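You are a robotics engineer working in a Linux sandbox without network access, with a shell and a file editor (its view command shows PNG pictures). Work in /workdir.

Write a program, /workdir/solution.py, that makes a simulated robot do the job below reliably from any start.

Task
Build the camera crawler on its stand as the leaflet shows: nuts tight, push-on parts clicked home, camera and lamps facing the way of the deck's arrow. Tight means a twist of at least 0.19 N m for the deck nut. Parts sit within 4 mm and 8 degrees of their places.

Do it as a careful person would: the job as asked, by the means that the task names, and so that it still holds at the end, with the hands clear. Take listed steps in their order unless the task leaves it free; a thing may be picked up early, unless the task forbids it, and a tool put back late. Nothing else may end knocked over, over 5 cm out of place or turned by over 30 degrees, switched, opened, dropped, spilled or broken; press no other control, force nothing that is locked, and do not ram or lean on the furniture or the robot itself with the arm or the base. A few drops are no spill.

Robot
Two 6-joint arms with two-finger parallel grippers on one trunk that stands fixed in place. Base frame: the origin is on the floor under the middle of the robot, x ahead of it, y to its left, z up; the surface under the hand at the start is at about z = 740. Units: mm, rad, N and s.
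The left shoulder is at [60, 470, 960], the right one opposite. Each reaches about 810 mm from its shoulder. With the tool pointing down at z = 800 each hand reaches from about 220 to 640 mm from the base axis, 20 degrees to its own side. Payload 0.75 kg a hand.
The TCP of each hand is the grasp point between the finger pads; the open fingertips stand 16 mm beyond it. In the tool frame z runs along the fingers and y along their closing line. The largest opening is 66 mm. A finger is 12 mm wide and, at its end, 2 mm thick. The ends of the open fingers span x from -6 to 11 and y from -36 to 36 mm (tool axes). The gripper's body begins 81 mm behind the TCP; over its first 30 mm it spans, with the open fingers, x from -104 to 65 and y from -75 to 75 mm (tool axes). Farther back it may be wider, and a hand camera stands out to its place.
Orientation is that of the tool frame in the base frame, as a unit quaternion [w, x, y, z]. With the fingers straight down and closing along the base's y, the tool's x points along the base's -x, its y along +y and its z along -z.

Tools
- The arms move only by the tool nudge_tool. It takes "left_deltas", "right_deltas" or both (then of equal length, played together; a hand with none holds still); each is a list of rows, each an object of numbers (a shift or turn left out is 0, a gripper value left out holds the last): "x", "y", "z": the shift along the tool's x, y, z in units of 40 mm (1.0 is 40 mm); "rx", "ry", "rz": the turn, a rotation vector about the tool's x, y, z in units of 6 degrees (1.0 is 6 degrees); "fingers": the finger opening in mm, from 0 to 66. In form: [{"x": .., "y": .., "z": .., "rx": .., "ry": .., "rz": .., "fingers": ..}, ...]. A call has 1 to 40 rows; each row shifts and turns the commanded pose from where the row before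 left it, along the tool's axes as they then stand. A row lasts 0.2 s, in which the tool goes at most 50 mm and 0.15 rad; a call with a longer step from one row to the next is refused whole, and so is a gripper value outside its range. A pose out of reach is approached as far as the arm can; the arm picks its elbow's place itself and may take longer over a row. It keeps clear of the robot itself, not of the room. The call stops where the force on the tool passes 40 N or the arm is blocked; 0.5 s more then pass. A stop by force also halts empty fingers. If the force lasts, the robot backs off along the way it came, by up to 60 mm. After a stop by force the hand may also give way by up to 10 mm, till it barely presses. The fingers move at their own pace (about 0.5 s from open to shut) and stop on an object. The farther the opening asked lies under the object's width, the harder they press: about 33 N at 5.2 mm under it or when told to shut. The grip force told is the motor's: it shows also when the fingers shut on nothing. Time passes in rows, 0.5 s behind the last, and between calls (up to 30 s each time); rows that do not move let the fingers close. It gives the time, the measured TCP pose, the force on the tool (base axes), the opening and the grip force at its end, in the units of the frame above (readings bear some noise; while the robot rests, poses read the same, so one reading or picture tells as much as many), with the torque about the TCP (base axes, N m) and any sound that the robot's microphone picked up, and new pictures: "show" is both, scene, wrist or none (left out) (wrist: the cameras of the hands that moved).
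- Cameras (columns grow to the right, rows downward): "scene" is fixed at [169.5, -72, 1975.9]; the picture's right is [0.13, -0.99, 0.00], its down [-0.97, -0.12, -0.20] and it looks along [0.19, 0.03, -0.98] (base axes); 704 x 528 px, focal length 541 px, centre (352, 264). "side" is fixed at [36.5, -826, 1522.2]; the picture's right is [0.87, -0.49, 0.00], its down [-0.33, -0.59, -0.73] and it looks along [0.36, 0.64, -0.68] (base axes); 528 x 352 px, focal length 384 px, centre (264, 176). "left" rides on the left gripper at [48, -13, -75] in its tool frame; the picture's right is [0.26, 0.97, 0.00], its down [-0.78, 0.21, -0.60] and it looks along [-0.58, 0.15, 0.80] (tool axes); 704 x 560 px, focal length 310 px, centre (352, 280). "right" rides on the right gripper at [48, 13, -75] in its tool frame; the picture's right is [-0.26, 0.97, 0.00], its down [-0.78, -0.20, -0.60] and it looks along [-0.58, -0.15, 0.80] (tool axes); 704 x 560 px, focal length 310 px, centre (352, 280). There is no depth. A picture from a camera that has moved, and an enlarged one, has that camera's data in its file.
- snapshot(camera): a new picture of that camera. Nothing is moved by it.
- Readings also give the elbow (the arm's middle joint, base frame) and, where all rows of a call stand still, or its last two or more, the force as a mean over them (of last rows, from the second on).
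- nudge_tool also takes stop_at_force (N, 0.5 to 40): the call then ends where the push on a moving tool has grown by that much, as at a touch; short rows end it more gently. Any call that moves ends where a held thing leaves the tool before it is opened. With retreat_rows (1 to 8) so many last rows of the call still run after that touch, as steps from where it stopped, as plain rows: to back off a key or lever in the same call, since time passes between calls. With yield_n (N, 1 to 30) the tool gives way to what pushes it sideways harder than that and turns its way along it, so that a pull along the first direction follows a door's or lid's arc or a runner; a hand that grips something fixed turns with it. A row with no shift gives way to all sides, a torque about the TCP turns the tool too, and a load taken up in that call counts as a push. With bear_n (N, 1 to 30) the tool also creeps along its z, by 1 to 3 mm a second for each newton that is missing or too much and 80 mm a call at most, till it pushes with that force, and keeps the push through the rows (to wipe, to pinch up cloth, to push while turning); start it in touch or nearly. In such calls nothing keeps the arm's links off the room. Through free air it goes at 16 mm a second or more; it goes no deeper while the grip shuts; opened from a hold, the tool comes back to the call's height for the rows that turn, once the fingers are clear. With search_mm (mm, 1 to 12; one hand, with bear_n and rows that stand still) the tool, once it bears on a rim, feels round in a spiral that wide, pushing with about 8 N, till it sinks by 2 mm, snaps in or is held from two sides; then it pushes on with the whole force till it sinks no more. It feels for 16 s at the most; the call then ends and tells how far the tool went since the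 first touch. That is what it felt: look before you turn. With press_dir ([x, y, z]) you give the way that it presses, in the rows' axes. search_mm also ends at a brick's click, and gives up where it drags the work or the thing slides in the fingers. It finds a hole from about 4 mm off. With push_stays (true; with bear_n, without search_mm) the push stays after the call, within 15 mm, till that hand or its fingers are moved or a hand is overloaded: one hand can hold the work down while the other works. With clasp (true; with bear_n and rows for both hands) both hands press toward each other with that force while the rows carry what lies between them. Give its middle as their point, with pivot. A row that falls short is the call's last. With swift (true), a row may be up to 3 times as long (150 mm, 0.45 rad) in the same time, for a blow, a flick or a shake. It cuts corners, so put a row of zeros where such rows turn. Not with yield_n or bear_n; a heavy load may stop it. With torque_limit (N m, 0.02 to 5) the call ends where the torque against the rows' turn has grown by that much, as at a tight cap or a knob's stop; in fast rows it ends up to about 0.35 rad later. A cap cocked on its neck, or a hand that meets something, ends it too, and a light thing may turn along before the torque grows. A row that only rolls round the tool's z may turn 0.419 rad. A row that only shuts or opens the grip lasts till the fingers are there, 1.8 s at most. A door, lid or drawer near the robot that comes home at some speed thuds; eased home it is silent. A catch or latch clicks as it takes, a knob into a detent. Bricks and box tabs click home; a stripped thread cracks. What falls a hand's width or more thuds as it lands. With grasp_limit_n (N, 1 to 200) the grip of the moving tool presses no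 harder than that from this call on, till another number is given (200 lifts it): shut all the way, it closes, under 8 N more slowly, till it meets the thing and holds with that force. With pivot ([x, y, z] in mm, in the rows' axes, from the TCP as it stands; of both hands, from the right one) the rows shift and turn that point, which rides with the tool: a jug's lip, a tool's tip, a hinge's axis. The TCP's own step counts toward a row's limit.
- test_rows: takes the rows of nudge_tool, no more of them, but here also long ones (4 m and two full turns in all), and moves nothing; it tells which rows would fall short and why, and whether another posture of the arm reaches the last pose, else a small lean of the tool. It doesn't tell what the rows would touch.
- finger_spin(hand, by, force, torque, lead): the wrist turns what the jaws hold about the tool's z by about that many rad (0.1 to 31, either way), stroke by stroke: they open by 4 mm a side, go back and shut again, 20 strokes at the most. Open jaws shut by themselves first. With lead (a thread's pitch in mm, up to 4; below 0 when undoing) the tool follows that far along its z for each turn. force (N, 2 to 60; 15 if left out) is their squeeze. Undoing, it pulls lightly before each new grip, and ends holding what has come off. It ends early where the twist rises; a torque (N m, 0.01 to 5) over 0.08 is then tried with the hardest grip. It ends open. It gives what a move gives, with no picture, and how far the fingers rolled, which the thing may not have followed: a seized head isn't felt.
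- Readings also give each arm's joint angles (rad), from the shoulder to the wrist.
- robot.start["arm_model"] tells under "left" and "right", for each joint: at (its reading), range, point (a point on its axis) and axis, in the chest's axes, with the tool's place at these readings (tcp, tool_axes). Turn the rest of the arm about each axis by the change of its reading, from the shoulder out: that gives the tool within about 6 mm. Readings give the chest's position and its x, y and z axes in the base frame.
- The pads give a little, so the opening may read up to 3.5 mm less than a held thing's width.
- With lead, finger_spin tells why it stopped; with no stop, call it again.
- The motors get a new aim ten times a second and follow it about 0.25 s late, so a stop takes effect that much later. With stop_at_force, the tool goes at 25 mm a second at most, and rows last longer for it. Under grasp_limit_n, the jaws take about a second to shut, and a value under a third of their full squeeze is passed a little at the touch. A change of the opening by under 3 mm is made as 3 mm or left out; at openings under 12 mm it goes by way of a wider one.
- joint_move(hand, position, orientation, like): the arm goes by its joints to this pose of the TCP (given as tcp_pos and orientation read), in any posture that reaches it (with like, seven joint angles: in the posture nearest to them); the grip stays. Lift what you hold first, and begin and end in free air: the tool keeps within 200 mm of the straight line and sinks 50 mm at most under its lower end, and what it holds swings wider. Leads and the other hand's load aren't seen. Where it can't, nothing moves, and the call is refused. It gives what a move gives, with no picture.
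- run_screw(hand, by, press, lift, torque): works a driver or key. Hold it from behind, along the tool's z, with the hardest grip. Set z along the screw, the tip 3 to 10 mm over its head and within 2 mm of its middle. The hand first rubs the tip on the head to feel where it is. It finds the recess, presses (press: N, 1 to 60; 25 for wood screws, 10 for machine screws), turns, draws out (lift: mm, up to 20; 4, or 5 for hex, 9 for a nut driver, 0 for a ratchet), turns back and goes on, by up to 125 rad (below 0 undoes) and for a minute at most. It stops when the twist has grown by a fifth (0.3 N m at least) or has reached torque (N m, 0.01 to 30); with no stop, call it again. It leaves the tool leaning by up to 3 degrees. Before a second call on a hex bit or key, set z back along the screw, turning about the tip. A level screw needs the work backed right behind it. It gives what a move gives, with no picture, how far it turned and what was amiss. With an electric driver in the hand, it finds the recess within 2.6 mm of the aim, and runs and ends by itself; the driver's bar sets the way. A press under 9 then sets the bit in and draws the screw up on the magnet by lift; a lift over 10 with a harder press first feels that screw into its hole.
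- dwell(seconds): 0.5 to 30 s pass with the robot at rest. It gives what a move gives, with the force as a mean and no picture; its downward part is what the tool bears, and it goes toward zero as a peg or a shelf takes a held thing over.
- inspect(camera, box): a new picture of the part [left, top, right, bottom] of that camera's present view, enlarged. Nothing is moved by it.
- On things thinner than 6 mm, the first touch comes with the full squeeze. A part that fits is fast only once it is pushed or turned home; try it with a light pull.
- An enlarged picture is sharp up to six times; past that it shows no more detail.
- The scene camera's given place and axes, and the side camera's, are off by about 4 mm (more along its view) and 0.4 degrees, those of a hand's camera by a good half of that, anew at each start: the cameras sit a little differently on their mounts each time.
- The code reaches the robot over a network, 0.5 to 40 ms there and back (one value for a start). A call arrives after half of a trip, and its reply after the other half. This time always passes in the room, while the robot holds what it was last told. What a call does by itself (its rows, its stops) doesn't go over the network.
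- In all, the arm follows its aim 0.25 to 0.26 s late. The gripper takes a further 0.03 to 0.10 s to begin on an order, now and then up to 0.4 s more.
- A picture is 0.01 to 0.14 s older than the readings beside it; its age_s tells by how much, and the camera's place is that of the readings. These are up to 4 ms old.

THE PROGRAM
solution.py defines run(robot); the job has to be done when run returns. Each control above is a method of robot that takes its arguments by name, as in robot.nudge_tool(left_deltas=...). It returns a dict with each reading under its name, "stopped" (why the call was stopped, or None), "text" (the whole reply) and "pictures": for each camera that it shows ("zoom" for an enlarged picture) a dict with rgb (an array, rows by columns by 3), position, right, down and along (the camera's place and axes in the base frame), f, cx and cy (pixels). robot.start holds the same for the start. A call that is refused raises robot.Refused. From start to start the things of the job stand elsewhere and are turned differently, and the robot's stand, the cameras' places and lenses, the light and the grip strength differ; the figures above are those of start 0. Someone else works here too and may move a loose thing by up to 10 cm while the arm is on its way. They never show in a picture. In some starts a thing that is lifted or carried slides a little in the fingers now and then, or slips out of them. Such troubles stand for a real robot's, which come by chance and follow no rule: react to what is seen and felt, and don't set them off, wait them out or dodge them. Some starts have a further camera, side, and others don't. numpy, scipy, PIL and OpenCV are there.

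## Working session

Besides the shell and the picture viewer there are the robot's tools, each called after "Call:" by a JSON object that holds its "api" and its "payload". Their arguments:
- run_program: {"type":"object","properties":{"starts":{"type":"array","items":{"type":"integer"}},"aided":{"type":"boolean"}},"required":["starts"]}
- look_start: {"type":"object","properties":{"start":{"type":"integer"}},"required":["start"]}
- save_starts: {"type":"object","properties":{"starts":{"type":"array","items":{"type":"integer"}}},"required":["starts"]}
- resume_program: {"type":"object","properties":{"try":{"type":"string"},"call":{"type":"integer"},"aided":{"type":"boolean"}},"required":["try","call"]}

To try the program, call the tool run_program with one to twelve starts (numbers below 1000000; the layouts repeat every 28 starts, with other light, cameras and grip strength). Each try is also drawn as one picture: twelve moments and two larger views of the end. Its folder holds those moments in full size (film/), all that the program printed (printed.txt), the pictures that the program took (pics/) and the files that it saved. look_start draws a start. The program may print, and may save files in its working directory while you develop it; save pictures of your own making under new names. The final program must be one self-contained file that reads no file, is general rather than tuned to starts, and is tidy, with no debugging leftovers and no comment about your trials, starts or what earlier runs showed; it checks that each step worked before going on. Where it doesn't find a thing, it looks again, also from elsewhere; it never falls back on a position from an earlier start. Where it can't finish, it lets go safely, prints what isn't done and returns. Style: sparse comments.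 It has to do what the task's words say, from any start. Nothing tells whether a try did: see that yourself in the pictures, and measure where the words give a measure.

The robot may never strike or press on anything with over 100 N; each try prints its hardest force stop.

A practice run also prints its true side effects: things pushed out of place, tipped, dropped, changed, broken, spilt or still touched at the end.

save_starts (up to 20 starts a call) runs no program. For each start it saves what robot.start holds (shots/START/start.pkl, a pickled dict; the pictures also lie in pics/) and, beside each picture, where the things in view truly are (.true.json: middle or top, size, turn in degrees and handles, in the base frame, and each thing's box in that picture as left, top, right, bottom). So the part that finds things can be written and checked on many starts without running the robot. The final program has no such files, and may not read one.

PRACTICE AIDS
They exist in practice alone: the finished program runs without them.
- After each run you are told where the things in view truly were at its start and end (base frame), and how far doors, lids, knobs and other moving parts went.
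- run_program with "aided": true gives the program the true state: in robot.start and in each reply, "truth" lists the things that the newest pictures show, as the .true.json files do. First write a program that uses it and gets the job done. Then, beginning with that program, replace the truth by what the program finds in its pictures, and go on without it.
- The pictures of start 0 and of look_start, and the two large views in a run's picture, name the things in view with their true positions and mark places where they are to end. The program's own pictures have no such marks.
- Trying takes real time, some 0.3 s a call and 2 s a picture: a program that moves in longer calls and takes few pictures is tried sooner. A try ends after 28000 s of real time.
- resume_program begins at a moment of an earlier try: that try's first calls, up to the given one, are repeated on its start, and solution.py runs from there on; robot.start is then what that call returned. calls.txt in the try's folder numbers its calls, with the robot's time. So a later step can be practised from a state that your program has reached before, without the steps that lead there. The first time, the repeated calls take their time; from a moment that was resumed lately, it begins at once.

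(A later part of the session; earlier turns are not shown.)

```bash
cd /workdir/dev; cat p8_job.py; cat dev.py x.py mk.sh
```

```text
# ---------------------------------------------------------------- the job

CUBE = np.array(list(itertools.product(BOTH, repeat=3)), float)


def parked(side):
    p = np.array([70, 210.0 * SIDES[side], 1050])
    out = p - shoulder(side)
    return frame(p, rot(EZ * np.arctan2(out[1], out[0])) @ rot(EY * np.pi))


def viewpoints(arm, terrain, point, distances):
    """Tool poses with the point in good view of the hand's camera, and their costs."""
    out = point - shoulder(arm.side)
    poses = np.array([frame(point, rot(EZ * np.arctan2(out[1], out[0]))) @ turn(EY, 180 - tilt) @ turn(EX, lean) @ S
                      @ shift(0.24 * d - 48, 0, 75 - 0.97 * d)
                      for tilt in range(-15, 76, 15) for lean in (-20, 0, 20) for S in spins(45) for d in distances])
    room = terrain.room(spread_out(poses, np.vstack([finger_points(WIDEST)[::4], BODY])), 18)
    costs = np.where(room > 25, strain(arm, poses), np.inf)
    return poses[np.isfinite(costs)], costs[np.isfinite(costs)]


def pinched(hand, T, mm, degrees):
    """Information on a held thing's pose T, known so well about the pads in the hand's axes."""
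    A = np.kron(np.eye(2), hand[:3, :3].T) @ np.block([[np.eye(3), -skew(apply(hand, PAD) - T[:3, 3])], [np.zeros((3, 3)), np.eye(3)]])
    return A.T @ spread(mm, degrees) @ A


class Eyes(Bench):
    """Keeps the bench's picture of the table up to date."""

    def __init__(self, robot):
        super().__init__([Arm(robot, side) for side in SIDES])
        self.robot, self.scene_error = robot, np.eye(4)

    def park(self, arm):
        if arm.miss(parked(arm.side)) > 40:
            arm.follow(clear_path(arm, Terrain(self.things(arm.load)), parked(arm.side), arm.opening))

    def travel(self, arm, T, opening=None):
        for other in self.arms:
            if other is not arm:
                self.park(other)
        arm.follow(clear_path(arm, Terrain(self.things(arm.load)), T, opening or 0), opening=opening)

    def overview(self):
        for arm in self.arms:
            self.park(arm)
        picture = self.robot.snapshot(camera="scene")["pictures"]["scene"]
        whole = View.of(picture, white_balance(View.of(picture)))
        uv = whole.pixels(np.array([(x, y, TABLE) for x, y in grid(range(240, 801, 20), range(-620, 861, 20))]))
        uv, size, tiles = uv[((uv > 0) & (uv < whole.size)).all(1)], whole.size / 3, []
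        lo, hi = uv.min(0), np.maximum(uv.max(0), uv.min(0) + size)
        for corner in grid(*(np.linspace(a, b - s, int(np.ceil((b - a) / s))) for a, b, s in zip(lo, hi, size))):
            corner = np.minimum(corner, whole.size - size)
            if ((uv > corner) & (uv < corner + size)).all(1).sum() > 10:
                box = [float(x) for x in np.r_[corner, corner + size]]
                tiles.append(View.of(self.robot.inspect(camera="scene", box=box)["pictures"]["zoom"]))
        view = mosaic(whole, tiles)
        view.T = view.T @ self.scene_error
        return view

    def around(self, view, thing):
        near = [t for t in self.things(thing) if t.kind not in FIXTURES
                and norm(t.middle - thing.middle) < t.shape.reach + thing.shape.reach + 80]
        return [(t.shape, t.T) for t in near] + view.hidden

    def survey(self):
        """Find with the scene camera whatever is not where it was."""
        view = self.overview()
        held = [arm.load for arm in self.arms]

        def stays(thing):
            if thing.kind in (*FIXTURES, STAND) or thing in held or isinstance(thing, Seat):
                return True
            found = seek(view, thing.shape, thing.T, spread(3, 2), self.around(view, thing), 4)
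            trace("fit", "stays", view, thing, found)  #D
            return found.score > (0.5 if thing.kind is NUT else 0.35) and norm(gap(found.T, thing.T) * (1, 1, 1, 40, 40, 40)) < 6

        finder = Finder(view, [t for t in self.things() if stays(t)])
        for kind in KINDS:
            missing = kind.count - sum(t.kind is kind for t in finder.known)
            if missing > 0:
                for thing in finder.find(kind, missing):
                    thing.vote(view)
        self.loose = [t for t in finder.known if not isinstance(t, Seat)]
        if self.ground is None:
            self.ground = finder.ground()
        trace("survey", view, self)  #D
        return view

    def calibrate(self, scene):
        """Look at the large things from many sides and work out how the arms and cameras truly stand."""
        big = [t for t in self.loose if t.kind in (STAND, RACK, BOARD, CHASSIS, DECK)]
        flat = [t for t in big if t.kind in (STAND, RACK, BOARD)]
        prior, eye = spread(25, 6), scene.T

        def sight(arm, view, thing, mm):
            view.T = arm.camera(view.joints) if arm else eye
            view.hidden = [(finger_shape(WIDEST), view.T @ inv(arm.mount))] if arm else []
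            small = view.shrunk(thing.shape.reach / 200 / view.grain(thing.middle))
            found = seek(small, thing.shape, thing.T, prior, self.around(view, thing), mm, *[(-5, 0, 5), (-15, 0, 15)] * (mm > 20))
            trace("fit", "calib", view, thing, found)  #D
            return [sighting(arm, view, thing, found, prior)] if found.score > 0.3 and found.count > 60 else []

        overhead, sightings, shots = [s for t in big for s in sight(None, scene, t, 4)], [], []
        for arm in self.arms:
            own = sorted((t for t in big if t.kind is not STAND), key=lambda t: -SIDES[arm.side] * t.middle[1])
            own = [t for t in own if t.kind is not BOARD and (t.kind is RACK) == (arm.side == "right")] or own[:1]
            taken, views = [], []
            for target in [self.stand, own[0], own[-1], self.stand, own[0], own[-1], self.stand]:
                for distances in ((220, 280), (340, 400), (480, 560)):
                    poses, costs = viewpoints(arm, Terrain(self.things()), target.middle, np.add(distances, target.shape.reach - 100))
                    if len(poses) > 12:
                        break
                if len(poses):
                    q = inverse(arm.side, poses) * (1, 1, 1, 1, 1, 0.5)
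                    i = np.argmax(np.min([np.linalg.norm(q - p, axis=1) for p in taken] or [0 * costs], 0) - 0.5 * costs)
                    taken.append(q[i])
                    self.travel(arm, poses[i], WIDEST)
                    views.append(arm.picture())
            gains = [g for g in map(white_balance, views) if (g != 1).any()]
            arm.gains = np.median(gains, axis=0) if gains else arm.gains
            views = [view.tinted(arm.gains) for view in views]
            arm.find_fingers(views)
            for n, view in enumerate(views):
                seen = [t for t in big if view.shows(t.middle, 40) and view.grain(t.middle) < 2]
                shots += [(arm, view, t) for t in seen]
                sightings += [s for t in seen for s in sight(arm, view, t, 40 if n < 3 else 15)]
                if n in (2, len(views) - 1):
                    calibrate(self.arms, overhead + sightings, flat)
        sightings = [s for shot in shots for s in sight(*shot, 5)]
        for arm in self.arms:
            if sum(s.arm is arm for s in sightings) < 4:
                raise Trouble(f"the {arm.side} hand's camera could not be calibrated")
        self.scene_error = calibrate(self.arms, overhead + sightings, flat)
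        for thing in self.loose:
            if thing not in big:
                T = eye @ self.scene_error @ inv(eye) @ thing.T
                thing.T = next(S for S in (settled(thing.kind, T, self.terrain_of_fixtures(), eye[:3, 3]), T) if S is not None)

    def terrain_of_fixtures(self):
        return Terrain([t for t in self.loose if t.kind in FIXTURES])

    def picture(self, arm, thing, mm):
        if arm.load:
            arm.load.T = arm.pose @ arm.hold
        return arm.picture((apply(thing.T, thing.shape.corners.reshape(-1, 1, 3)) + CUBE * mm).reshape(-1, 3))

    def look(self, arm, thing, mm=12):
        """Measure a loose thing with the hand's camera; tells whether it is there."""
        view = self.picture(arm, thing, mm + 4)
        others = self.around(view, thing)
        found = seek(view, thing.shape, thing.T, spread((mm, mm, 5), 8), others, mm, (0, -12, 12) if mm > 8 else (0,))
        T = settled(thing.kind, found.T, self.terrain_of_fixtures(), view.T[:3, 3])
        if T is not None:
            level = fit([view], thing.shape, T, spread((3, 3, 0.4), (0.5, 0.5, 5)), others, (6, 3))
            found = level if level.score > 0.85 * found.score else found
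        trace("fit", "look", view, thing, found)  #D
        if found.score < 0.3 or found.count < 15:
            return False
        thing.T = found.T
        thing.vote(view, others)
        return True

    def make_sure(self, arm, thing):
        """Look from other sides until it is plain where the thing's label or lens is."""
        for _ in range(2):
            if thing.sure:
                break
            poses, costs = viewpoints(arm, Terrain(self.things()), thing.middle, (170, 230, 300))
            if not len(poses):
                break
            sights = unit((poses @ arm.mount)[:, :3, 3] - thing.middle)
            rivals = np.array(lookalikes(thing.kind, thing.T))[np.argsort(-thing.votes)[:2]]
            facing = np.minimum(sights @ (rivals[:, :3, :3] @ MARKS[thing.kind].normal).T, 0.55).max(1)
            if facing.max() < 0.2:
                break
            self.travel(arm, poses[np.argmax(facing - 0.03 * costs)], WIDEST)
            self.look(arm, thing, 6)

    def look_in_hand(self, arm, mm):
        thing = arm.load
        view = self.picture(arm, thing, mm + 2)
        T, others = view.hand @ arm.hold, self.around(view, thing)
        round_grip = thing.kind in (NUT, ANTENNA, BAR)
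        prior = pinched(view.hand, T, (mm, 0.4, mm), (2 * mm, 2 * mm, 2 * mm) if round_grip else (1.2, 2 * mm, 1.2))
        found = seek(view, thing.shape, T, prior, others, mm)
        trace("fit", "held", view, thing, found, gap(arm.hold, inv(view.hand) @ found.T))  #D
        if found.score > 0.25:
            thing.T = found.T
            thing.vote(view, others)
            arm.hold = inv(view.hand) @ thing.T
        return found.score > 0.25

    def look_at_crawler(self, arm, base, mm):
        view = self.picture(arm, base, mm)
        view = view.shrunk(0.25 / view.grain(base.middle))
        others = self.around(view, self.stand if base is self.station else base)
        found = seek(view, base.shape, base.T, spread((mm, mm, 0.7), (0.3, 0.3, mm / 2)), others, mm)
        trace("fit", "base", view, base, found, gap(base.T, found.T))  #D
        if found.score > 0.3 and found.count > 25:
            self.move_crawler(base, found.T)
            self.stand.T = self.station.T
        return found.score > 0.3 and found.count > 25


class Job(Eyes):
    def over(self, arm, tool, least, opening=WIDEST):
        """A pose well above the tool pose, with a good view of what is there."""
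        tool = tool @ shift(z=-20)
        points = apply(tool, np.vstack([finger_points(opening), BODY]))
        return raised(arm, tool, max(least, 12 - Terrain(self.things(arm.load)).room(points, 6)))

    def approach(self, thing, plan):
        """Bring a hand over the thing and measure it, till the plan holds; gives the route and the tool's pose for the grip."""
        for attempt in range(5):
            route = plan()
            arm, before = route.pick.arm, thing.T
            self.travel(arm, self.over(arm, route.pick.tool, 25 + thing.shape.reach / 2), WIDEST)
            if not self.look(arm, thing):
                raise Trouble(f"the {thing.kind.name} is not where it was")
            step = thing.T @ inv(before)
            if not thing.sure and not attempt:
                self.make_sure(arm, thing)
            elif norm(gap(before, thing.T) * (1, 1, 1, 50, 50, 50)) < 5:
                part, tool = step @ route.pick.part, step @ route.pick.tool
                cost, opening = access(Terrain(self.things(thing)), thing.kind, route.pick.grip, part, tool)
                if np.isfinite(cost + strain(arm, tool)):
                    return route, route.pick._replace(part=part, tool=tool), opening
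        raise Trouble(f"the {thing.kind.name} can't be got at")

    def pinch(self, arm, tool, opening, width):
        up = way_up(tool)
        height = (arm.pose[:3, 3] - tool[:3, 3]) @ up
        arm.line(raised(arm, frame(30 * up) @ tool, max(height - 30, 0)), opening=opening)
        arm.reach(frame(30 * up) @ tool, 1.0, 3)
        for height in (18, 8, 0):
            arm.line(frame(height * up) @ tool, free=False)
            if (arm.pose[:3, 3] - tool[:3, 3]) @ up > height + 3.5:
                raise Trouble("the fingers met something")
            arm.learn()
        arm.reach(tool, 1.0, 1)
        arm.grip(0)
        trace("pinch", arm.width, width, gap(tool, arm.pose))  #D
        if not width - 4.5 < arm.width < width + 3:
            raise Trouble("the grip missed")

    def take(self, thing, plan):
        route, pick, opening = self.approach(thing, plan)
        arm, kind = pick.arm, thing.kind
        self.pinch(arm, pick.tool, opening, kind.widths[pick.grip])
        arm.load, arm.hold, arm.grip_index = thing, inv(kind.grips[pick.grip]), pick.grip
        arm.line(frame(30 * way_up(pick.tool)) @ pick.tool)
        arm.line(raised(arm, arm.pose, 25))
        self.check_hold(arm, 4)
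        return route

    def check_hold(self, arm, mm):
        if arm.width < arm.load.kind.widths[arm.grip_index] - 5:
            raise Trouble(f"the {arm.load.kind.name} slipped out")
        self.look_in_hand(arm, mm)

    def lower(self, arm, goal, top, bottom, stride=2.0):
        """Go down by steps till something bears the load; gives the height at which it does."""
        for height in np.arange(top - stride, bottom - 2 * stride, -stride):
            arm.line(goal(height), free=False)
            left = (arm.pose[:3, 3] - goal(0)[:3, 3]) @ EZ
            trace("lower", height, gap(goal(height), arm.pose), arm.force)  #D
            if left > height + 1.5:
                break
            arm.learn()
        return left

    def let_go(self, arm):
        thing, tool = arm.load, arm.pose
        thing.T = tool @ arm.hold
        opening = access(Terrain(self.things(thing)), thing.kind, arm.grip_index, thing.T, tool, True)[1]
        arm.grip(opening)
        arm.load = None
        for height in (6, 30):
            arm.line(frame(height * way_up(tool)) @ tool)
        arm.line(raised(arm, arm.pose, 20))

    def lay(self, arm, T):
        thing = arm.load
        self.travel(arm, raised(arm, T @ inv(arm.hold), 30))
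        self.check_hold(arm, 2)

        def goal(height):
            return shift(z=height) @ T @ inv(arm.hold)

        arm.reach(goal(8), 1.5, 2)
        self.lower(arm, goal, 8, -4, 3)
        self.let_go(arm)
        thing.T = T

    def drag(self):
        """Tow the stand to its station by one of its tabs."""
        stand, tab = self.stand, self.tow[0]
        before = stand.T
        leg = best_tow(self.arms, Terrain(self.things(stand)), self.stand_way(), tab)
        if leg is None:
            raise Trouble("the stand can't be got at")
        arm, grip, path = leg
        self.travel(arm, self.over(arm, path[0], 60), WIDEST)
        if not self.look(arm, stand):
            raise Trouble("the stand is not where it was")
        hold, width = inv(before) @ path[0], STAND.widths[grip]
        self.pinch(arm, stand.T @ hold, width + 22, width)
        bias = arm.bias
        try:
            for _ in range(2 * len(path) + 4):
                way = towing_way(stand.T, tab, apply(path[-1], PAD)[:2])
                if norm(way[-1, :3, 3] - way[0, :3, 3]) < 5:
                    break
                arm.line(way[1] @ hold if len(way) < 3 else way[2] @ hold)
                stand.T = towed(stand.T, tab, apply(arm.pose, PAD)[None, :2])[0]
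                trace("drag", gap(stand.T @ hold, arm.pose), arm.force, arm.width)  #D
                if arm.width < width - 4.5 or not self.look_at_stand(arm, tab):
                    raise Trouble("the stand's tab slipped out")
        finally:
            arm.bias = bias
            arm.line(arm.pose, free=False)
            arm.grip(width + 22)
            arm.line(frame(25 * way_up(arm.pose)) @ arm.pose)
        self.travel(arm, self.over(arm, stand.T @ hold, 60), WIDEST)
        if not self.look(arm, stand):
            raise Trouble("the stand was lost from view")
        if norm(apply(stand.T, tab)[:2] - self.tow[1]) < 15:
            self.tow = None
            self.plan_for(STAND.twin_near(stand.T, self.station.T))

    def look_at_stand(self, arm, tab):
        stand, view = self.stand, arm.picture()
        pin = apply(stand.T, tab)
        found = max((fit([view.shrunk(2)], STAND.shape, stand.T, spread((6, 6, 0.5), (0.3, 0.3, 8)), self.around(view, stand),
                         start=frame(pin) @ turn(EZ, a) @ frame(-pin) @ stand.T) for a in (0, -4, 4, -8, 8)), key=lambda f: f.score)
        trace("fit", "tow", view, stand, found)  #D
        if found.score > 0.25:
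            stand.T = found.T
        return found.score > 0.25

    def set_up(self):
        self.calibrate(self.survey())
        trace("checkpoint", self)  #D

    def place_stand(self):
        if self.station is None:
            T, self.tow = best_station(self.arms, self.loose, self.stand, self.ground)
            self.plan_for(T)
        for _ in range(3):
            for thing in self.in_the_way():
                seats = [s for s in self.seats if s.kind is thing.kind]
                route = self.take(thing, lambda: self.route(thing, seats, (1, 2, 3)))
                self.lay(route.pick.arm, route.put.part)
                trace("checkpoint", self)  #D
        while self.tow:
            self.drag()
        self.placed = True
        trace("checkpoint", self)  #D

    def insert(self, arm, seat, twin):
        def goal(height):
            return seat.T @ shift(z=height) @ twin @ inv(arm.hold)

        self.travel(arm, self.over(arm, goal(seat.depth + 10), 25, round(arm.width)))
        self.look_at_crawler(arm, seat.base, 6)
        arm.line(raised(arm, goal(seat.depth + 10), 25))
        arm.reach(goal(seat.depth + 10), 1.0, 2)
        self.check_hold(arm, 2)
        self.look_at_crawler(arm, seat.base, 2)
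        arm.reach(goal(seat.depth + 6), 0.5, 4)
        trace("hover", self, seat, goal)  #D
        left = self.lower(arm, goal, seat.depth + 6, HELD_ABOVE.get(seat.kind, 0))
        trace("say", "left", left, seat.depth)  #D
        thing = arm.load
        self.let_go(arm)
        self.loose.remove(thing)
        seat.filled = True
        self.travel(arm, self.over(arm, goal(0), 50), WIDEST)
        view = self.picture(arm, seat, 10)
        found = seek(view, seat.shape, seat.T, spread(4, 4), self.around(view, seat), 6)
        trace("fit", "seated", view, seat, found, gap(seat.T, found.T))  #D

    def fit_next(self, kind):
        seats = [s for s in self.seats if s.kind is kind and not s.filled]
        things = [t for t in self.parts if t.kind is kind]
        for relays in ((0,), (0, 1, 2)):
            routes = [(r.cost, n) for n, t in enumerate(things) for r in [self.route(t, seats, relays)] if r]
            if routes and min(routes)[0] < RELAY + 1:
                break
        if not routes:
            raise Trouble(f"no {kind.name} can be got at")
        thing = things[min(routes)[1]]
        route = self.take(thing, lambda: self.route(thing, seats))
        if route.direct:
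            seat = seats[route.put.place]
            self.insert(route.pick.arm, seat, inv(seat.entry) @ route.put.part)
        else:
            self.lay(route.pick.arm, route.put.part)
        trace("checkpoint", self)  #D

    def recover(self):
        """Put down what is held, get the hands clear and look over the table."""
        for arm in self.arms:
            if arm.load and arm.width > arm.load.kind.widths[arm.grip_index] - 5:
                arm.line(raised(arm, arm.pose, 30))
                self.look_in_hand(arm, 6)
                self.lay(arm, self.place_for(arm))
            elif arm.miss(parked(arm.side)) > 40:
                arm.load = None
                arm.grip(min(arm.width + 10, WIDEST))
                arm.line(raised(arm, arm.pose, 40))
        self.survey()

    def place_for(self, arm):
        """Where the held thing can be laid down as it is held."""
        thing, options = arm.load, self.aside(arm.load)
        parts = (np.array(free_places(self.arms, thing.kind, options.terrain, self.ground))[:, None] @ thing.kind.twins).reshape(-1, 4, 4)
        tools = parts @ inv(arm.hold)
        costs = strain(arm, tools, 30)
        for i in np.argsort(costs)[:np.isfinite(costs).sum()]:
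            if crowding(options.terrain, tools[i], arm.width + 8) < 2:
                return parts[i]
        raise Trouble(f"there is no place for the {thing.kind.name}")

    def persist(self, action, tries=3):
        for _ in range(tries):
            try:
                return action()
            except Trouble as trouble:
                trace("trouble", trouble)  #D
                self.recover()
        raise Trouble("gave up")

    def build(self):
        if self.ground is None:
            self.set_up()
        if not getattr(self, "placed", False):
            self.persist(self.place_stand)
        for seat in self.seats:
            while not seat.filled:
                self.persist(lambda: self.fit_next(seat.kind))


# ---------------------------------------------------------------- dev harness
import pickle, time, traceback, os, json
np.set_printoptions(precision=2, suppress=True, linewidth=220)
class Counted:
    def __init__(s, robot, n=0): s.r, s.n, s.start, s.Refused, s.clock = robot, n, robot.start, robot.Refused, 0
    def __getattr__(s, name):
        def call(**kw):
            s.n += 1; r = getattr(s.r, name)(**kw); s.clock = r.get("clock", s.clock)
            odd = [l for l in r["text"].split("\n") if l and not l.startswith(("left_", "right_", "chest", "clock", "stops so far", "picture", "Picture"))]
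            if odd and name not in ("inspect", "snapshot"): say("TEXT", name, " | ".join(odd)[:500])
            return r
        return call
R = None; LOG = open("log.txt", "w", buffering=1); T0 = time.time(); FITS = open("fits.pkl", "wb")
def say(*a): print(f"[{R.n}]", *[f"{x:.2f}" if isinstance(x, (float, np.floating)) else x for x in a], file=LOG)
def mmdeg(g): return np.r_[g[:3], g[3:] / DEG].round(1)
class Pk(pickle.Pickler):
    def persistent_id(s, o):
        if o is R: return ("robot", 0)
        if isinstance(o, Kind): return ("kind", KINDS.index(o))
        if isinstance(o, Shape): return ("shape", [k.shape for k in KINDS].index(o)) if any(k.shape is o for k in KINDS) else ("finger", round(2 * np.abs(o.lo[0][1] + 0.5)) if False else round(2 * (-o.hi[0][1] + 0.5)))
        if isinstance(o, type) and o.__name__ in ("Thing", "Seat", "Arm", "Job", "View", "Fit"): return ("cls", o.__name__)
class Un(pickle.Unpickler):
    def persistent_load(s, p):
        a, b = p
        return R if a == "robot" else KINDS[b] if a == "kind" else KINDS[b].shape if a == "shape" else finger_shape(b) if a == "finger" else globals()[b]
def trace(what, *a):
    if what == "nudge":
        arm = a[0]; say("  nudge", arm.side[0], a[1], a[2] or "", arm.pose[:3, 3].round(1), "F", arm.force, "w", arm.width, "bias", (arm.bias * 1e3).round(0)) if VERBOSE else None
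    elif what == "fit":
        tag, view, thing, found = a[:4]
        say("fit", tag, thing.kind.name, found.score, round(found.count), mmdeg(a[4] if len(a) > 4 else gap(thing.T, found.T)), "at", found.T[:3, 3].round(1), thing.votes.round(1) if len(thing.votes) > 1 else "")
        Pk(FITS).dump(dict(n=R.n, tag=tag, kind=thing.kind, before=thing.T, found=found, T=view.T, f=view.f, centre=view.centre, others=JOB.around(view, thing if thing is not JOB.station else JOB.stand),
                           jpg=cv2.imencode(".jpg", view.rgb if view.rgb.shape[1] < 800 else view.rgb[:8, :8], [1, 95])[1])); FITS.flush()
    elif what == "checkpoint":
        a[0].arms[0].reply = a[0].arms[1].reply = None
        for t in a[0].loose + a[0].seats: t.relief = None
        with open(f"ck{R.n}.pkl", "wb") as f: Pk(f).dump(a[0])
        say("CHECKPOINT", sum(s.filled for s in a[0].seats), f"clock {R.clock:.0f} real {time.time() - T0:.0f} cpu {time.process_time():.0f}")
    elif what == "survey": say("survey", [(t.kind.name[:4], t.middle.round().tolist()) for t in a[1].loose])
    elif what == "reach": say("  reach", a[0], mmdeg(a[1])) if VERBOSE else None
    elif what == "lower": say("  lower", a[0], mmdeg(a[1]), a[2])
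    elif what == "drag": say("  drag", mmdeg(a[0]), *a[1:])
    elif what == "pinch": say("pinch", a[0], a[1], mmdeg(a[2]))
    elif what == "hover": a[0].hover = a[1:3]; trace("checkpoint", a[0])
    elif what == "station": say("station", a[0][:2, 3], heading(a[0]), a[1], a[2])
    else: say(what, *a)
VERBOSE = False; RESUME = None; EXPERIMENT = None
def run(robot):
    global R, JOB
    R = Counted(robot, RESUME[1] if RESUME else 0)
    try:
        JOB = Un(open(f"/workdir/runs/{RESUME[0]}/ck{RESUME[1]}.pkl", "rb")).load() if RESUME else Job(R)
        (EXPERIMENT or Job.build)(JOB)
    except Exception:
        say(traceback.format_exc()); print(traceback.format_exc()[-600:])
    print("calls", R.n, f"real {time.time() - T0:.0f} cpu {time.process_time():.0f}", "filled", sum(s.filled for s in JOB.seats))
def hovering(job):
    arm = next(a for a in job.arms if a.load)
    seat = min((s for s in job.seats if s.kind is arm.load.kind and not s.filled), key=lambda s: norm(s.T[:3, 3] - (arm.pose @ arm.hold)[:3, 3]))
    twin = inv(seat.T) @ seat.kind.twin_near(seat.T, arm.pose @ arm.hold)
    return arm, seat, twin
def off(arm, seat, twin): return mmdeg(gap(seat.T @ twin, arm.pose @ arm.hold))
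def press(arm, n, rows=5, **kw):
    arm.read(R.nudge_tool(**{arm.side + "_deltas": [{}] * rows}, bear_n=n, press_dir=[float(x) for x in -arm.pose[2, :3]], **kw))
def EXPERIMENT(job):
    arm, seat, twin = hovering(job)
    say("hover", off(arm, seat, twin))
    press(arm, 10, search_mm=4); say("after", off(arm, seat, twin), arm.force, R.clock)
    R.snapshot(camera="side") if "side" in R.start["pictures"] else 0
    job.look_in_hand(arm, 2); job.look_at_crawler(arm, seat.base, 2); say("after", off(arm, seat, twin), arm.force)
    press(arm, 20, 15); say("after", off(arm, seat, twin), arm.force, R.clock)
    job.look_in_hand(arm, 2); job.look_at_crawler(arm, seat.base, 2); say("after", off(arm, seat, twin), arm.force)
    print(arm.reply["text"])
#!/bin/bash
# mk.sh [try call] [experiment.py] : dev build of solution.py
cd /workdir/dev; (echo 'import os; os.environ["OMP_NUM_THREADS"] = os.environ["OPENBLAS_NUM_THREADS"] = "1"'; cat p[1-9]_*.py dev.py; echo 'cv2.setNumThreads(1)') > ../solution.py
if [ -n "$2" ]; then echo "RESUME = ('$1', $2)" >> ../solution.py; shift 2; fi
if [ -n "$1" ]; then cat $1 >> ../solution.py; fi
python3 -m py_compile ../solution.py
```

```bash
cd /workdir/dev; cat p4_parts.py p5_arm.py
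```

```text
# ---------------------------------------------------------------- the kit

BOTH = (-1, 1)
PAD = np.array([3.6, 0.0, 9.0])


def pin(x, y, zs, radius, tip):
    return [rod((x, y, zs[0]), (x, y, zs[1] - 1.5), radius, METAL, False), peg(x, y, (zs[1] - 0.9, zs[1]), tip, METAL)]


def stand_solids():
    solids = [box((-85, 85), (-48, 48), (0, 12), MOSS, 2), box((-55, 55), (-36, 36), (12, 45.5), MOSS)]
    for i, j in itertools.product(BOTH, BOTH):
        levels = ((45.5, 55, 28.8), (52, 55, 28.8), (56, 53.5, 31))
        solids.append(hull([(i * x, j * y, z) for z, end, face in levels for x in (34, end) for y in (face, 36)], MOSS))
    return solids


def chassis_solids():
    solids, wall = [box((-35.6, 35.6), (-18.1, 18.1), (0, 12.4), SLATE)], (0, 24)
    for i in BOTH:
        solids += [box((-35.6, 35.6), (i * 18.1, i * 28), wall, SLATE), box((i * 35.6, i * 56), (-28, 28), wall, SLATE),
                   box((i * 56, i * 60.4), (-49.5, 49.5), wall, SLATE), box((i * 95.6, i * 100), (-49.5, 49.5), wall, SLATE),
                   box((i * 60.4, i * 95.6), (-4.4, 4.4), wall, SLATE), box((i * 100, i * 125), (-26, 26), (0, 8), SLATE),
                   peg(i * 50, 0, (24, 42), 7.3, METAL), *pin(i * 50, 0, (42, 60), 2.9, 1.9)]
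        for j in BOTH:
            side = (j * 45.6, j * 49.5)
            solids += [box((i * 60.4, i * 95.6), (j * 4.4, j * 45.6), (0, 8.3), SLATE),
                       box((i * 60.4, i * 73.4), side, wall, SLATE), box((i * 82.6, i * 95.6), side, wall, SLATE),
                       box((i * 73.4, i * 82.6), side, (0, 15.2), SLATE), *pin(i * 113, j * 16, (8, 23.5), 2.9, 1.7)]
    return solids


def deck_solids():
    solids = [box((-100, 100), (-48, 48), (0, 4), ORANGE), *walls(0, 0, (9.4, 9.4), 5.9, (4, 22), ORANGE),
              *walls(-83, 0, (12.4, 20.4), 2.4, (4, 10), ORANGE),
              hull([(x, y, z) for x, y in ((72, 9.4), (72, -9.4), (97.3, 0)) for z in (3, 4.1)], WHITE)]
    for i in BOTH:
        solids += [peg(i * 50, 0, (3.5, 4.05), 3.8, BLACK), *pin(-86, i * 38, (4, 15.5), 2.6, 1.3),
                   *pin(38, i * 40, (4, 15.2), 3, 1.6), *pin(-38, i * 40, (4, 15.2), 3, 1.6),
                   hull([(82 + a * h, i * 30 + b * h, z) for h, z in ((4, 4), (4, 13), (2.7, 15))
                         for a in BOTH for b in BOTH], BLACK)]
    return solids


def bar_solids():
    half = [(38, 0, 19)] + [(21 + 17 * np.cos(a), 0, 76.5 + 17 * np.sin(a)) for a in np.linspace(0, np.pi / 2, 4)]
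    path = half + [(-x, y, z) for x, y, z in half[::-1]]
    return [peg(i * 38, 0, (0, 19), 6.9, BLACK) for i in BOTH] + [rod(a, b, 5, METAL, False) for a, b in zip(path, path[1:])]


def rack_solids():
    return [box((-168, 168), (-134.5, 134.5), (0, 9), WOOD), *walls(132, -88, (9.5, 9.5), 9, (9, 24), WOOD),
            *(box((x, x + 40), (-22, 118), (9, 31), WOOD) for x in (30, 120)),
            *(box((x - 3.6, x + 3.6), (-3.6, 3.6), (9, 19), WOOD) for x in (-62, -128))]


def leans(centre, axis, width, cost=0.0, pad=PAD, most=180):
    """Tool poses that pinch at centre along axis, up to most degrees from above, each with its width and its cost."""
    R = np.c_[np.cross(axis, np.roll(axis, 1)), axis, np.roll(axis, 1)]
    poses = [frame(centre, R) @ turn(EY, degrees) @ turn(EZ, roll) @ shift(*-pad)
             for degrees in range(0, 360, 15) for roll in (0, 180)]
    return [(T, width, cost) for T in poses if angle(T[:3, 2], -EZ) < most + 1]


def spins(step):
    return [turn(EZ, degrees) for degrees in range(0, 360, step)]


class Kind:
    """A kind of thing. It looks the same in its twin poses and can lie with each of its rests pointing up;
    lays are the rests that it may be put down in."""

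    def __init__(self, name, solids, count=1, key=None, twins=spins(360), rests=(EZ,), lays=(0,), grips=(), pitch=2.0):
        self.name, self.count, self.key, self.twins = name, count, key, np.array(twins)
        self.shape = Shape(solids, pitch)
        self.rests = [self.resting(unit(up)) for up in rests]
        self.lays = [self.rests[i] for i in lays]
        self.grips, self.widths, self.grip_costs = (np.array([grip[i] for grip in grips]) for i in range(3))

    def resting(self, up):
        T = frame(R=align(up, EZ) if up[2] > -0.999 else rot(EX * np.pi))
        return shift(*-apply(T, self.shape.middle)[:2], -apply(T, self.shape.skin)[:, 2].min()) @ T

    def twin_near(self, T, guess):
        return min(T @ self.twins, key=lambda S: norm(gap(S, guess) * (1, 1, 1, 50, 50, 50)))


def propped(x, z, degrees):
    return np.array([x, np.tan(degrees * DEG), z])


SIX_WAYS = (EZ, EY, -EY, EX, -EX, -EZ)
LEAFLET = Kind("leaflet", [hull([(x + t, y, z) for x, z in ((0, 3), (149, 260)) for y in (-210, 210) for t in (0, 3)], WHITE)],
               key=WHITE, pitch=6)
RACK = Kind("parts rack", rack_solids(), key=WOOD, pitch=4)
BOARD = Kind("board", [box((-167, 167), (-128, 128), (0, 9), WOOD),
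                       *(box((x - 5, x + 5), (-106, -22), (9, 18), WOOD) for x in (-8, 132))], key=WOOD, pitch=4)
STAND = Kind("stand", stand_solids(), key=MOSS, twins=spins(180),
             grips=[g for j in BOTH for z, cost in ((54.4, 0), (56, 0.5))
                    for g in leans((44, j * 32.4, z), EY, 7.2, cost, most=45) + leans((44.5, j * 32.4, z), EX, 21, cost + 1, most=45)])
CHASSIS = Kind("chassis", chassis_solids(), key=SLATE, twins=spins(180), grips=leans((0, 0, 14), EY, 56))
DECK = Kind("deck", deck_solids(), key=ORANGE, grips=leans((0, 0, 15), EY, 30.6) + leans((0, 0, 15), EX, 30.6))
WHEEL = Kind("wheel unit", [box((-17, 17), (-20, 20), (-16, 16), METAL), box((-12.2, 12.2), (-16.8, 1.9), (15, 16.2), BLACK),
                            rod((0, 31.6, 0), (0, 51.6, 0), 38, BLACK), rod((0, 30.9, 0), (0, 52.3, 0), 22, YELLOW),
                            rod((0, 20, 0), (0, 31.6, 0), 2, METAL)], 4, BLACK,
             rests=(propped(0, 1, 26), EZ, propped(1, 0, 25), propped(-1, 0, 25), propped(0, -1, 26), -EY, EY), lays=(0, 2, 3, 5),
             grips=leans((0, 2, 10), EX, 34, most=60) + leans((0, 0, 12.5), EX, 34, 0.4, most=45) + leans((0, -2, 0), EX, 34, 0.3)
             + leans((0, -2, 0), EZ, 32, 0.3)
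             + [(turn(EY, a) @ T, *rest) for a in range(0, 360, 30) for T, *rest in leans((0, 41.6, 31.5), EY, 20, 3, most=15)])
BATTERY = Kind("battery", [box((-35, 35), (-17.5, 17.5), (-13.3, 13.3), BLUE, 2)], key=BLUE, twins=spins(180),
               rests=(EZ, EY, -EZ, EX), lays=(0, 1, 3),
               grips=leans((0, 0, 8.5), EY, 35, most=60) + leans((0, 0, 0), EY, 35, 0.3) + leans((0, 0, 0), EZ, 26.6, 0.3)
               + leans((22, 0, 0), EY, 35, 1))
RECEIVER = Kind("receiver", [box((-12, 12), (-20, 20), (-12, 12), GREEN, 2)], key=GREEN, twins=spins(180),
                rests=(EZ, EX, -EZ, EY), lays=(0, 1),
                grips=leans((0, 0, 4), EY, 40, most=75) + leans((0, 0, 2), EX, 24) + leans((0, 0, 0), EY, 40, 0.3))
BUMPER = Kind("bumper", [box((-11, 11), (-45, 45), (0, 20), RED), *(peg(0, j * 16, (-0.05, 20.05), 3.6, BLACK) for j in BOTH)],
              2, RED, twins=spins(180) + [shift(z=20) @ turn(axis, 180) for axis in (EX, EY)], rests=(EZ, EX, EY), lays=(0, 1, 2),
              grips=leans((0, 0, 21.5), EX, 22, most=45) + leans((0, 0, 11), EX, 22) + leans((0, 0, 10), EZ, 20)
              + leans((0, 34, 10), EZ, 20, 1) + leans((0, 34, 10), EX, 22, 1))
CAMERA = Kind("mast camera", [box((-9, 9), (-9, 9), (0, 46), BLACK), box((-26, 22), (-20, 20), (46, 82), WHITE, 3.5),
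                              rod((22, 0, 64), (34, 0, 64), 13, BLACK)], key=BLACK, rests=SIX_WAYS, lays=(1, 2, 3, 5),
              grips=leans((0, 0, 64), EY, 40) + leans((4, 0, 64), EX, 60, 0.7) + leans((-18, 0, 64), EZ, 36, 1)
              + [g for axis in (EX, EY) for g in leans((0, 0, 32), axis, 18, 1.5) + leans((0, 0, 18), axis, 18, 2.5)])
LAMP = Kind("lamp", [*walls(0, 0, (4.5, 4.5), 4.5, (0, 12), YELLOW), box((-14, 14), (-12, 12), (12, 36), YELLOW, 2.5),
                     rod((13, 0, 24), (15, 0, 24), 9.3, METAL)], 2, YELLOW, rests=SIX_WAYS, lays=(0, 1, 2, 3),
            grips=leans((0, 0, 24), EY, 24) + leans((0.5, 0, 24), EX, 29) + leans((0, 0, 18), EZ, 36, 1.5))
NUT = Kind("deck nut", [peg(0, 0, (0, 11), 9, METAL), peg(0, 0, (11, 25), 12.3, METAL), peg(0, 0, (-0.05, 25.05), 3.3, BLACK)],
           2, twins=spins(15), rests=(EZ, EX, -EZ), lays=(0, 1),
           grips=leans((0, 0, 18), EY, 24.6, pad=PAD * EZ) + leans((0, 0, 26), EY, 24.6, 1.5, most=45), pitch=1.5)
ANTENNA = Kind("antenna", [peg(0, 0, (0, 30), 6.5, BLACK), peg(0, 0, (30, 93.5), 3.3, BLACK)], 2, BLACK, twins=spins(15),
               rests=(EZ, EX), grips=leans((0, 0, 21), EY, 13))
BAR = Kind("roll bar", bar_solids(), 2, BLACK, twins=spins(180), rests=(EZ, EY),
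           grips=leans((0, 0, 93.5), EY, 10, pad=np.array([3.6, 0, 7.0])) + leans((38, 0, 50), EX, 10, 3))
FIXTURES = (LEAFLET, RACK, BOARD)
KINDS = (*FIXTURES, STAND, DECK, CHASSIS, BATTERY, RECEIVER, BUMPER, WHEEL, LAMP, CAMERA, BAR, ANTENNA, NUT)
RACK_PLACES = {WHEEL: [shift(x, y, 47) @ turn(EZ, 90) for x in (50, 140) for y in (5.5, 93.5)],
               BAR: [shift(22.5, y, 9) for y in (-68, -114)],
               ANTENNA: [shift(-62, y, 9) for y in (108.5, 58.5)]}


def mark(normal, level, inside, beside, lookalikes):
    """A label, lens or hole on one face: points in it and beside it, and the poses that only it tells apart."""
    u, v = np.roll(normal, 1), np.roll(normal, 2)
    return Mark(normal, *(np.array([normal * level + a * u + b * v for a, b in p]) for p in (inside, beside)), lookalikes)


def grid(us, vs):
    return list(itertools.product(us, vs))


Mark = namedtuple("Mark", "normal inside beside lookalikes")
MARKS = {
    WHEEL: mark(EZ, 16, grid((-7, 0, 7), (-12, -7, -2)), grid((-8, 0, 8), (7, 11, 15)), [turn(EY, a) for a in (90, 180, 270)]),
    LAMP: mark(EX, 14.5, grid((-4, 0, 4), (20, 24, 28)), grid((-9.3, 9.3), (14.7, 33.3)), [turn(EZ, 180)]),
    BUMPER: mark(EZ, 20, grid((-1, 1), (-17, -15, 15, 17)), grid((-3, 3), (-28, 0, 28)),
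                 [shift(z=10) @ turn(EY, 90) @ shift(z=-10)]),
    BATTERY: mark(EZ, 13.3, grid(range(-24, 25, 2), (-1.5, 0, 1.5)), grid(range(-24, 25, 8), (-9, 9)), [turn(EX, 180)]),
    RECEIVER: mark(EZ, 12, grid((-1.5, 0, 1.5), range(-13, 14)), grid((-7.5, 7.5), range(-12, 13, 6)),
                   [turn(EY, a) for a in (90, 180, 270)]),
    NUT: mark(EZ, 25, grid((-1, 1), (-1, 1)), grid((-5, 5), (-5, 5)), []),
}


# ---------------------------------------------------------------- the arms

FRICTION = np.array([4.5, 13.5, 6.0, 3.0, 1.8, 5.0]) / 1000
STIFFNESS = np.array([75, 265, 200, 55, 100, 12]) * 1000.0
SLIP = np.array([1.6, 2.7, 3.0, 1.2, 1.8, 1.6]) / 1000
JOINT_SETS = np.array(list(itertools.product((0, 1), repeat=6)))
WIDEST = 66.0
BLADES = Shape([hull([(x, side * (33 + y), z) for xs, ys, z in (((-1.4, 8.8), (0, 0.8), 16.5), ((-20.4, 18.7), (5.3, 26), -36))
                      for x in xs for y in ys], BLACK) for side in BOTH], 1.0)
BLADES.edges = BLADES.edges[BLADES.edges[:, 2] > -25]


class Trouble(Exception):
    """A step did not go as planned."""


@lru_cache
def finger_shape(opening):
    """What the fingers hide from their camera."""
    solids, y = [], opening / 2
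    for s in BOTH:
        levels = (((-2.4, 9.8), (-0.5, 1.8), 17.5), ((-27, 23), (6, 29), -52))
        solids += [hull([(x, s * (y + t), z) for xs, ts, z in levels for x in xs for t in ts], FINGER),
                   rod((22, s * (y + 5), -48), (22, s * (y + 24), -48), 10.5, FINGER),
                   box((-24, 24), (s * (y + 6), s * (y + 28)), (-82, -52), FINGER)]
    return Shape(solids, 50)


def zoom_box(view, points):
    """The smallest box of the picture's own shape that holds the points, as far as the picture does."""
    uv = np.clip(view.pixels(points), 0, view.size)
    half = view.size * np.clip((np.ptp(uv, axis=0) / view.size).max(), 1 / 6, 1) / 2
    middle = np.clip((uv.min(0) + uv.max(0)) / 2, half, view.size - half)
    return [float(x) for x in np.r_[middle - half, middle + half]]


class Arm:
    """Moves one arm in true joint angles, which are the readings plus offsets."""

    def __init__(self, robot, side):
        self.robot, self.side = robot, side
        self.lens = View.of(robot.start["pictures"][side])
        self.offsets, self.drift, self.gains = np.zeros(6), np.zeros(3), np.ones(3)
        self.load = self.hold = None
        self.read(robot.start)
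        self.mount = self.told_mount = frame((47.63, -12.65 * SIDES[side], -75), self.pose[:3, :3].T @ self.lens.T[:3, :3])
        self.drift = (self.lens.T @ inv(self.mount))[:3, 3] - self.pose[:3, 3]
        self.read(robot.start)
        self.aim = self.joints.copy()
        self.way, self.bias, self.lag = np.zeros((3, 6))
        self.opening = WIDEST

    def read(self, reply):
        w, x, y, z = reply[self.side + "_orientation"]
        told = frame(reply[self.side + "_tcp_pos"] + self.drift, Rotation.from_quat([x, y, z, w]).as_matrix())
        joints = inverse(self.side, told)
        if np.isnan(joints).any():
            joints = np.delete(reply[self.side + "_joint angles"], 2) * np.where([1, 0, 0, 1, 0, 1], -SIDES[self.side], 1)
        self.joints, self.width, self.reply = joints, reply[self.side + "_grip_width"], reply
        self.force = np.array(reply[self.side + "_ft_force"])

    @property
    def q(self):
        return self.joints + self.offsets

    @property
    def pose(self):
        return forward(self.side, self.q)

    def solve(self, T):
        q = inverse(self.side, T)
        if np.isnan(q).any():
            raise Trouble("a pose is out of reach")
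        if q.ndim == 1 and abs(q[5] - self.q[5]) > 5 and abs(q[5]) > 3:
            q[5] -= 2 * np.pi * np.sign(q[5])
        return q

    def rows_to(self, aim):
        aim = np.clip(aim, LOWEST, HIGHEST)
        for n in itertools.count(max(1, int(np.abs(aim - self.aim).max() / 0.14))):
            poses = [forward(self.side, q) for q in np.linspace(self.aim, aim, n + 1)]
            steps = np.array([gap(a, b) for a, b in zip(poses, poses[1:])])
            if np.linalg.norm(steps[:, :3], axis=1).max() < 42 and np.linalg.norm(steps[:, 3:], axis=1).max() < 0.14:
                self.aim = aim
                return [row_between(a, b) for a, b in zip(poses, poses[1:])]

    def send(self, rows, **options):
        while rows:
            self.read(self.robot.nudge_tool(**{self.side + "_deltas": rows[:40]}, **options))
            trace("nudge", self, len(rows), options)  #D
            rows = rows[40:]
            if self.reply["stopped"]:
                self.aim, self.bias = self.joints.copy(), np.zeros(6)
                raise Trouble(f"the {self.side} arm was stopped: {self.reply['stopped']}")

    def follow(self, path, push=np.zeros(6), free=True, opening=None, **options):
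        """Go through these joint angles, aiming ahead of each joint's friction and of the push it is to give; then ease off."""
        rows, last = [], self.q
        for q in path:
            way = np.sign(q - last) * (np.abs(q - last) > 1e-4)
            self.way = np.where(way != 0, way, self.way)
            ahead = self.bias + jacobian(self.side, q).T @ push / STIFFNESS
            rows += self.rows_to(q - self.offsets + ahead + way * FRICTION)
            last = q
        rows += [{}, {}] + self.rows_to(q - self.offsets + ahead)
        if opening is not None and opening != self.opening:
            self.opening = rows[0]["fingers"] = float(opening)
        self.send(rows, **options)
        self.lag = q - self.q
        if free:
            self.learn()

    def learn(self):
        self.bias, self.lag = self.bias + 0.5 * self.lag, np.zeros(6)

    def line(self, T, **options):
        """Go straight to the pose."""
        start = self.pose
        step = gap(start, T)
        n = 1 + int(max(norm(step[:3]) / 25, norm(step[3:]) / 0.1))
        self.follow([self.solve(moved(start, step * (i + 1) / n)) for i in range(n)], **options)

    def miss(self, T):
        step = gap(self.pose, T)
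        return max(norm(step[:3]), 60 * norm(step[3:]))

    def trim(self, T, tip=PAD, upward=0.3, **options):
        """Make a small move toward the pose with only those joints that are worth moving; tells whether any were.
        What counts is the place of the tip, a point in the tool's frame, and its height only by that share."""
        lever = np.eye(6)
        lever[:3, 3:] = -skew(self.pose[:3, :3] @ tip)
        weights = np.array([[1], [1], [upward], [50], [50], [50]]) * lever
        J, miss = weights @ jacobian(self.side, self.q), weights @ gap(self.pose, T)
        steps = np.linalg.pinv(J * JOINT_SETS[:, None], 1e-6) @ miss * JOINT_SETS
        slips = np.linalg.norm(J, axis=0) * SLIP * JOINT_SETS * np.where(steps * self.way > 0, 0.5, 1)
        step = steps[np.argmin(((steps @ J.T - miss) ** 2 + slips ** 2).sum(1))]
        if step.any():
            self.follow([self.q + step / 2, self.q + step], **options)
        return bool(step.any())

    def reach(self, T, within=0.7, tries=4, tip=PAD, upward=0.3):
        """Go straight to the pose and correct what is left."""
        if self.miss(T) > 6:
            self.line(T)
        for _ in range(tries):
            off = (apply(T, tip) - apply(self.pose, tip)) * (1, 1, upward)
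            trace("reach", off, gap(self.pose, T))  #D
            if max(norm(off), 40 * norm(gap(self.pose, T)[3:])) < within or not self.trim(T, tip, upward):
                break

    def grip(self, opening, **options):
        self.opening = float(opening)
        self.send([{"fingers": self.opening}], **options)

    def camera(self, joints=None):
        return forward(self.side, (self.joints if joints is None else joints) + self.offsets) @ self.mount

    def picture(self, points=None):
        """A view from the hand, enlarged round the points, and the joint readings that go with it."""
        if points is None:
            picture = self.robot.snapshot(camera=self.side)["pictures"][self.side]
        else:
            whole = View(self.lens.rgb, self.lens.f, *self.lens.centre, self.camera())
            picture = self.robot.inspect(camera=self.side, box=zoom_box(whole, points))["pictures"]["zoom"]
        view = View.of(picture, self.gains)
        joints = inverse(self.side, view.T @ inv(self.told_mount))
        view.joints = self.joints if np.isnan(joints).any() else joints
        view.T = self.camera(view.joints)
        view.hand = view.T @ inv(self.mount)
        view.hidden = [(finger_shape(round(self.width)), view.hand)]
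        return view

    def find_fingers(self, views):
        """Set the camera's mount by the open fingers in its views."""
        views = [View(v.rgb, v.f, *v.centre, self.told_mount) for v in views]
        prior = spread(2, 0.25)
        starts = [seek(v, BLADES, np.eye(4), prior, (), 5, depths=(-2.5, 0, 2.5)) for v in views[:3]]
        found = fit(views, BLADES, np.eye(4), prior, spans=(4, 2), start=max(starts, key=lambda f: f.score).T)
        trace("fingers", self.side, found.score, gap(np.eye(4), found.T))  #D
        if found.score > 0.3:
            self.mount = inv(found.T) @ self.told_mount


Sighting = namedtuple("Sighting", "arm joints thing seen info")


def sighting(arm, view, thing, found, prior):
    """What a fit tells of the thing's pose before the camera, apart from the prior and with the slop of the arm."""
    back = np.kron(np.eye(2), view.T[:3, :3].T)
    doubt = np.linalg.inv(found.info - 0.9 * prior) + np.linalg.inv(spread(*((0.5, 0.15) if arm else (1.0, 0.5))))
    return Sighting(arm, view.joints if arm else view.T, thing, inv(view.T) @ found.T,
                    np.linalg.cholesky(np.linalg.inv(back @ doubt @ back.T)).T)


def calibrate(arms, sightings, flat):
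    """Solve for joint offsets, camera mounts, the scene camera's error and the poses of the things seen."""
    things = list(dict.fromkeys(s.thing for s in sightings))
    sizes = np.concatenate([np.r_[[0.03] * 6, [0.3] * 3, [0.3 * DEG] * 3]] * 2 + [[4, 4, 7, 0.007, 0.007, 0.007]] +
                           [[20, 20, 0.2, 0.001, 0.001, 0.2] if t in flat else [20, 20, 10, 0.2, 0.2, 0.2] for t in things])

    def unpack(x):
        x = (x * sizes).reshape(-1, 6)
        mounts = [moved(shift(z=10), x[2 * i + 1]) @ shift(z=-10) @ arm.mount for i, arm in enumerate(arms)]
        return (x[0], x[2]), mounts, moved(np.eye(4), x[4]), [moved(t.T, step) for t, step in zip(things, x[5:])]

    def misses(x):
        offsets, mounts, scene, poses = unpack(x)
        out = []
        for s in sightings:
            i = arms.index(s.arm) if s.arm else None
            eye = forward(s.arm.side, s.joints + offsets[i]) @ mounts[i] if s.arm else s.joints @ scene
            out.append(s.info @ gap(s.seen, inv(eye) @ poses[things.index(s.thing)]))
        return np.r_[np.ravel(out), x]

    result = least_squares(misses, np.zeros(len(sizes)), loss="soft_l1", f_scale=1.5, max_nfev=25, ftol=1e-4)
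    offsets, mounts, scene, poses = unpack(result.x)
    trace("calibrate", np.abs(result.fun[:6 * len(sightings)]).reshape(-1, 6).max(1), (result.x * sizes)[:30].reshape(-1, 6) * [1e3, 1e3, 1e3, 1e3, 1e3, 1e3])  #D
    for arm, offset, mount in zip(arms, offsets, mounts):
        arm.offsets, arm.mount = offset, mount
    for thing, T in zip(things, poses):
        thing.T = T
    return scene
```

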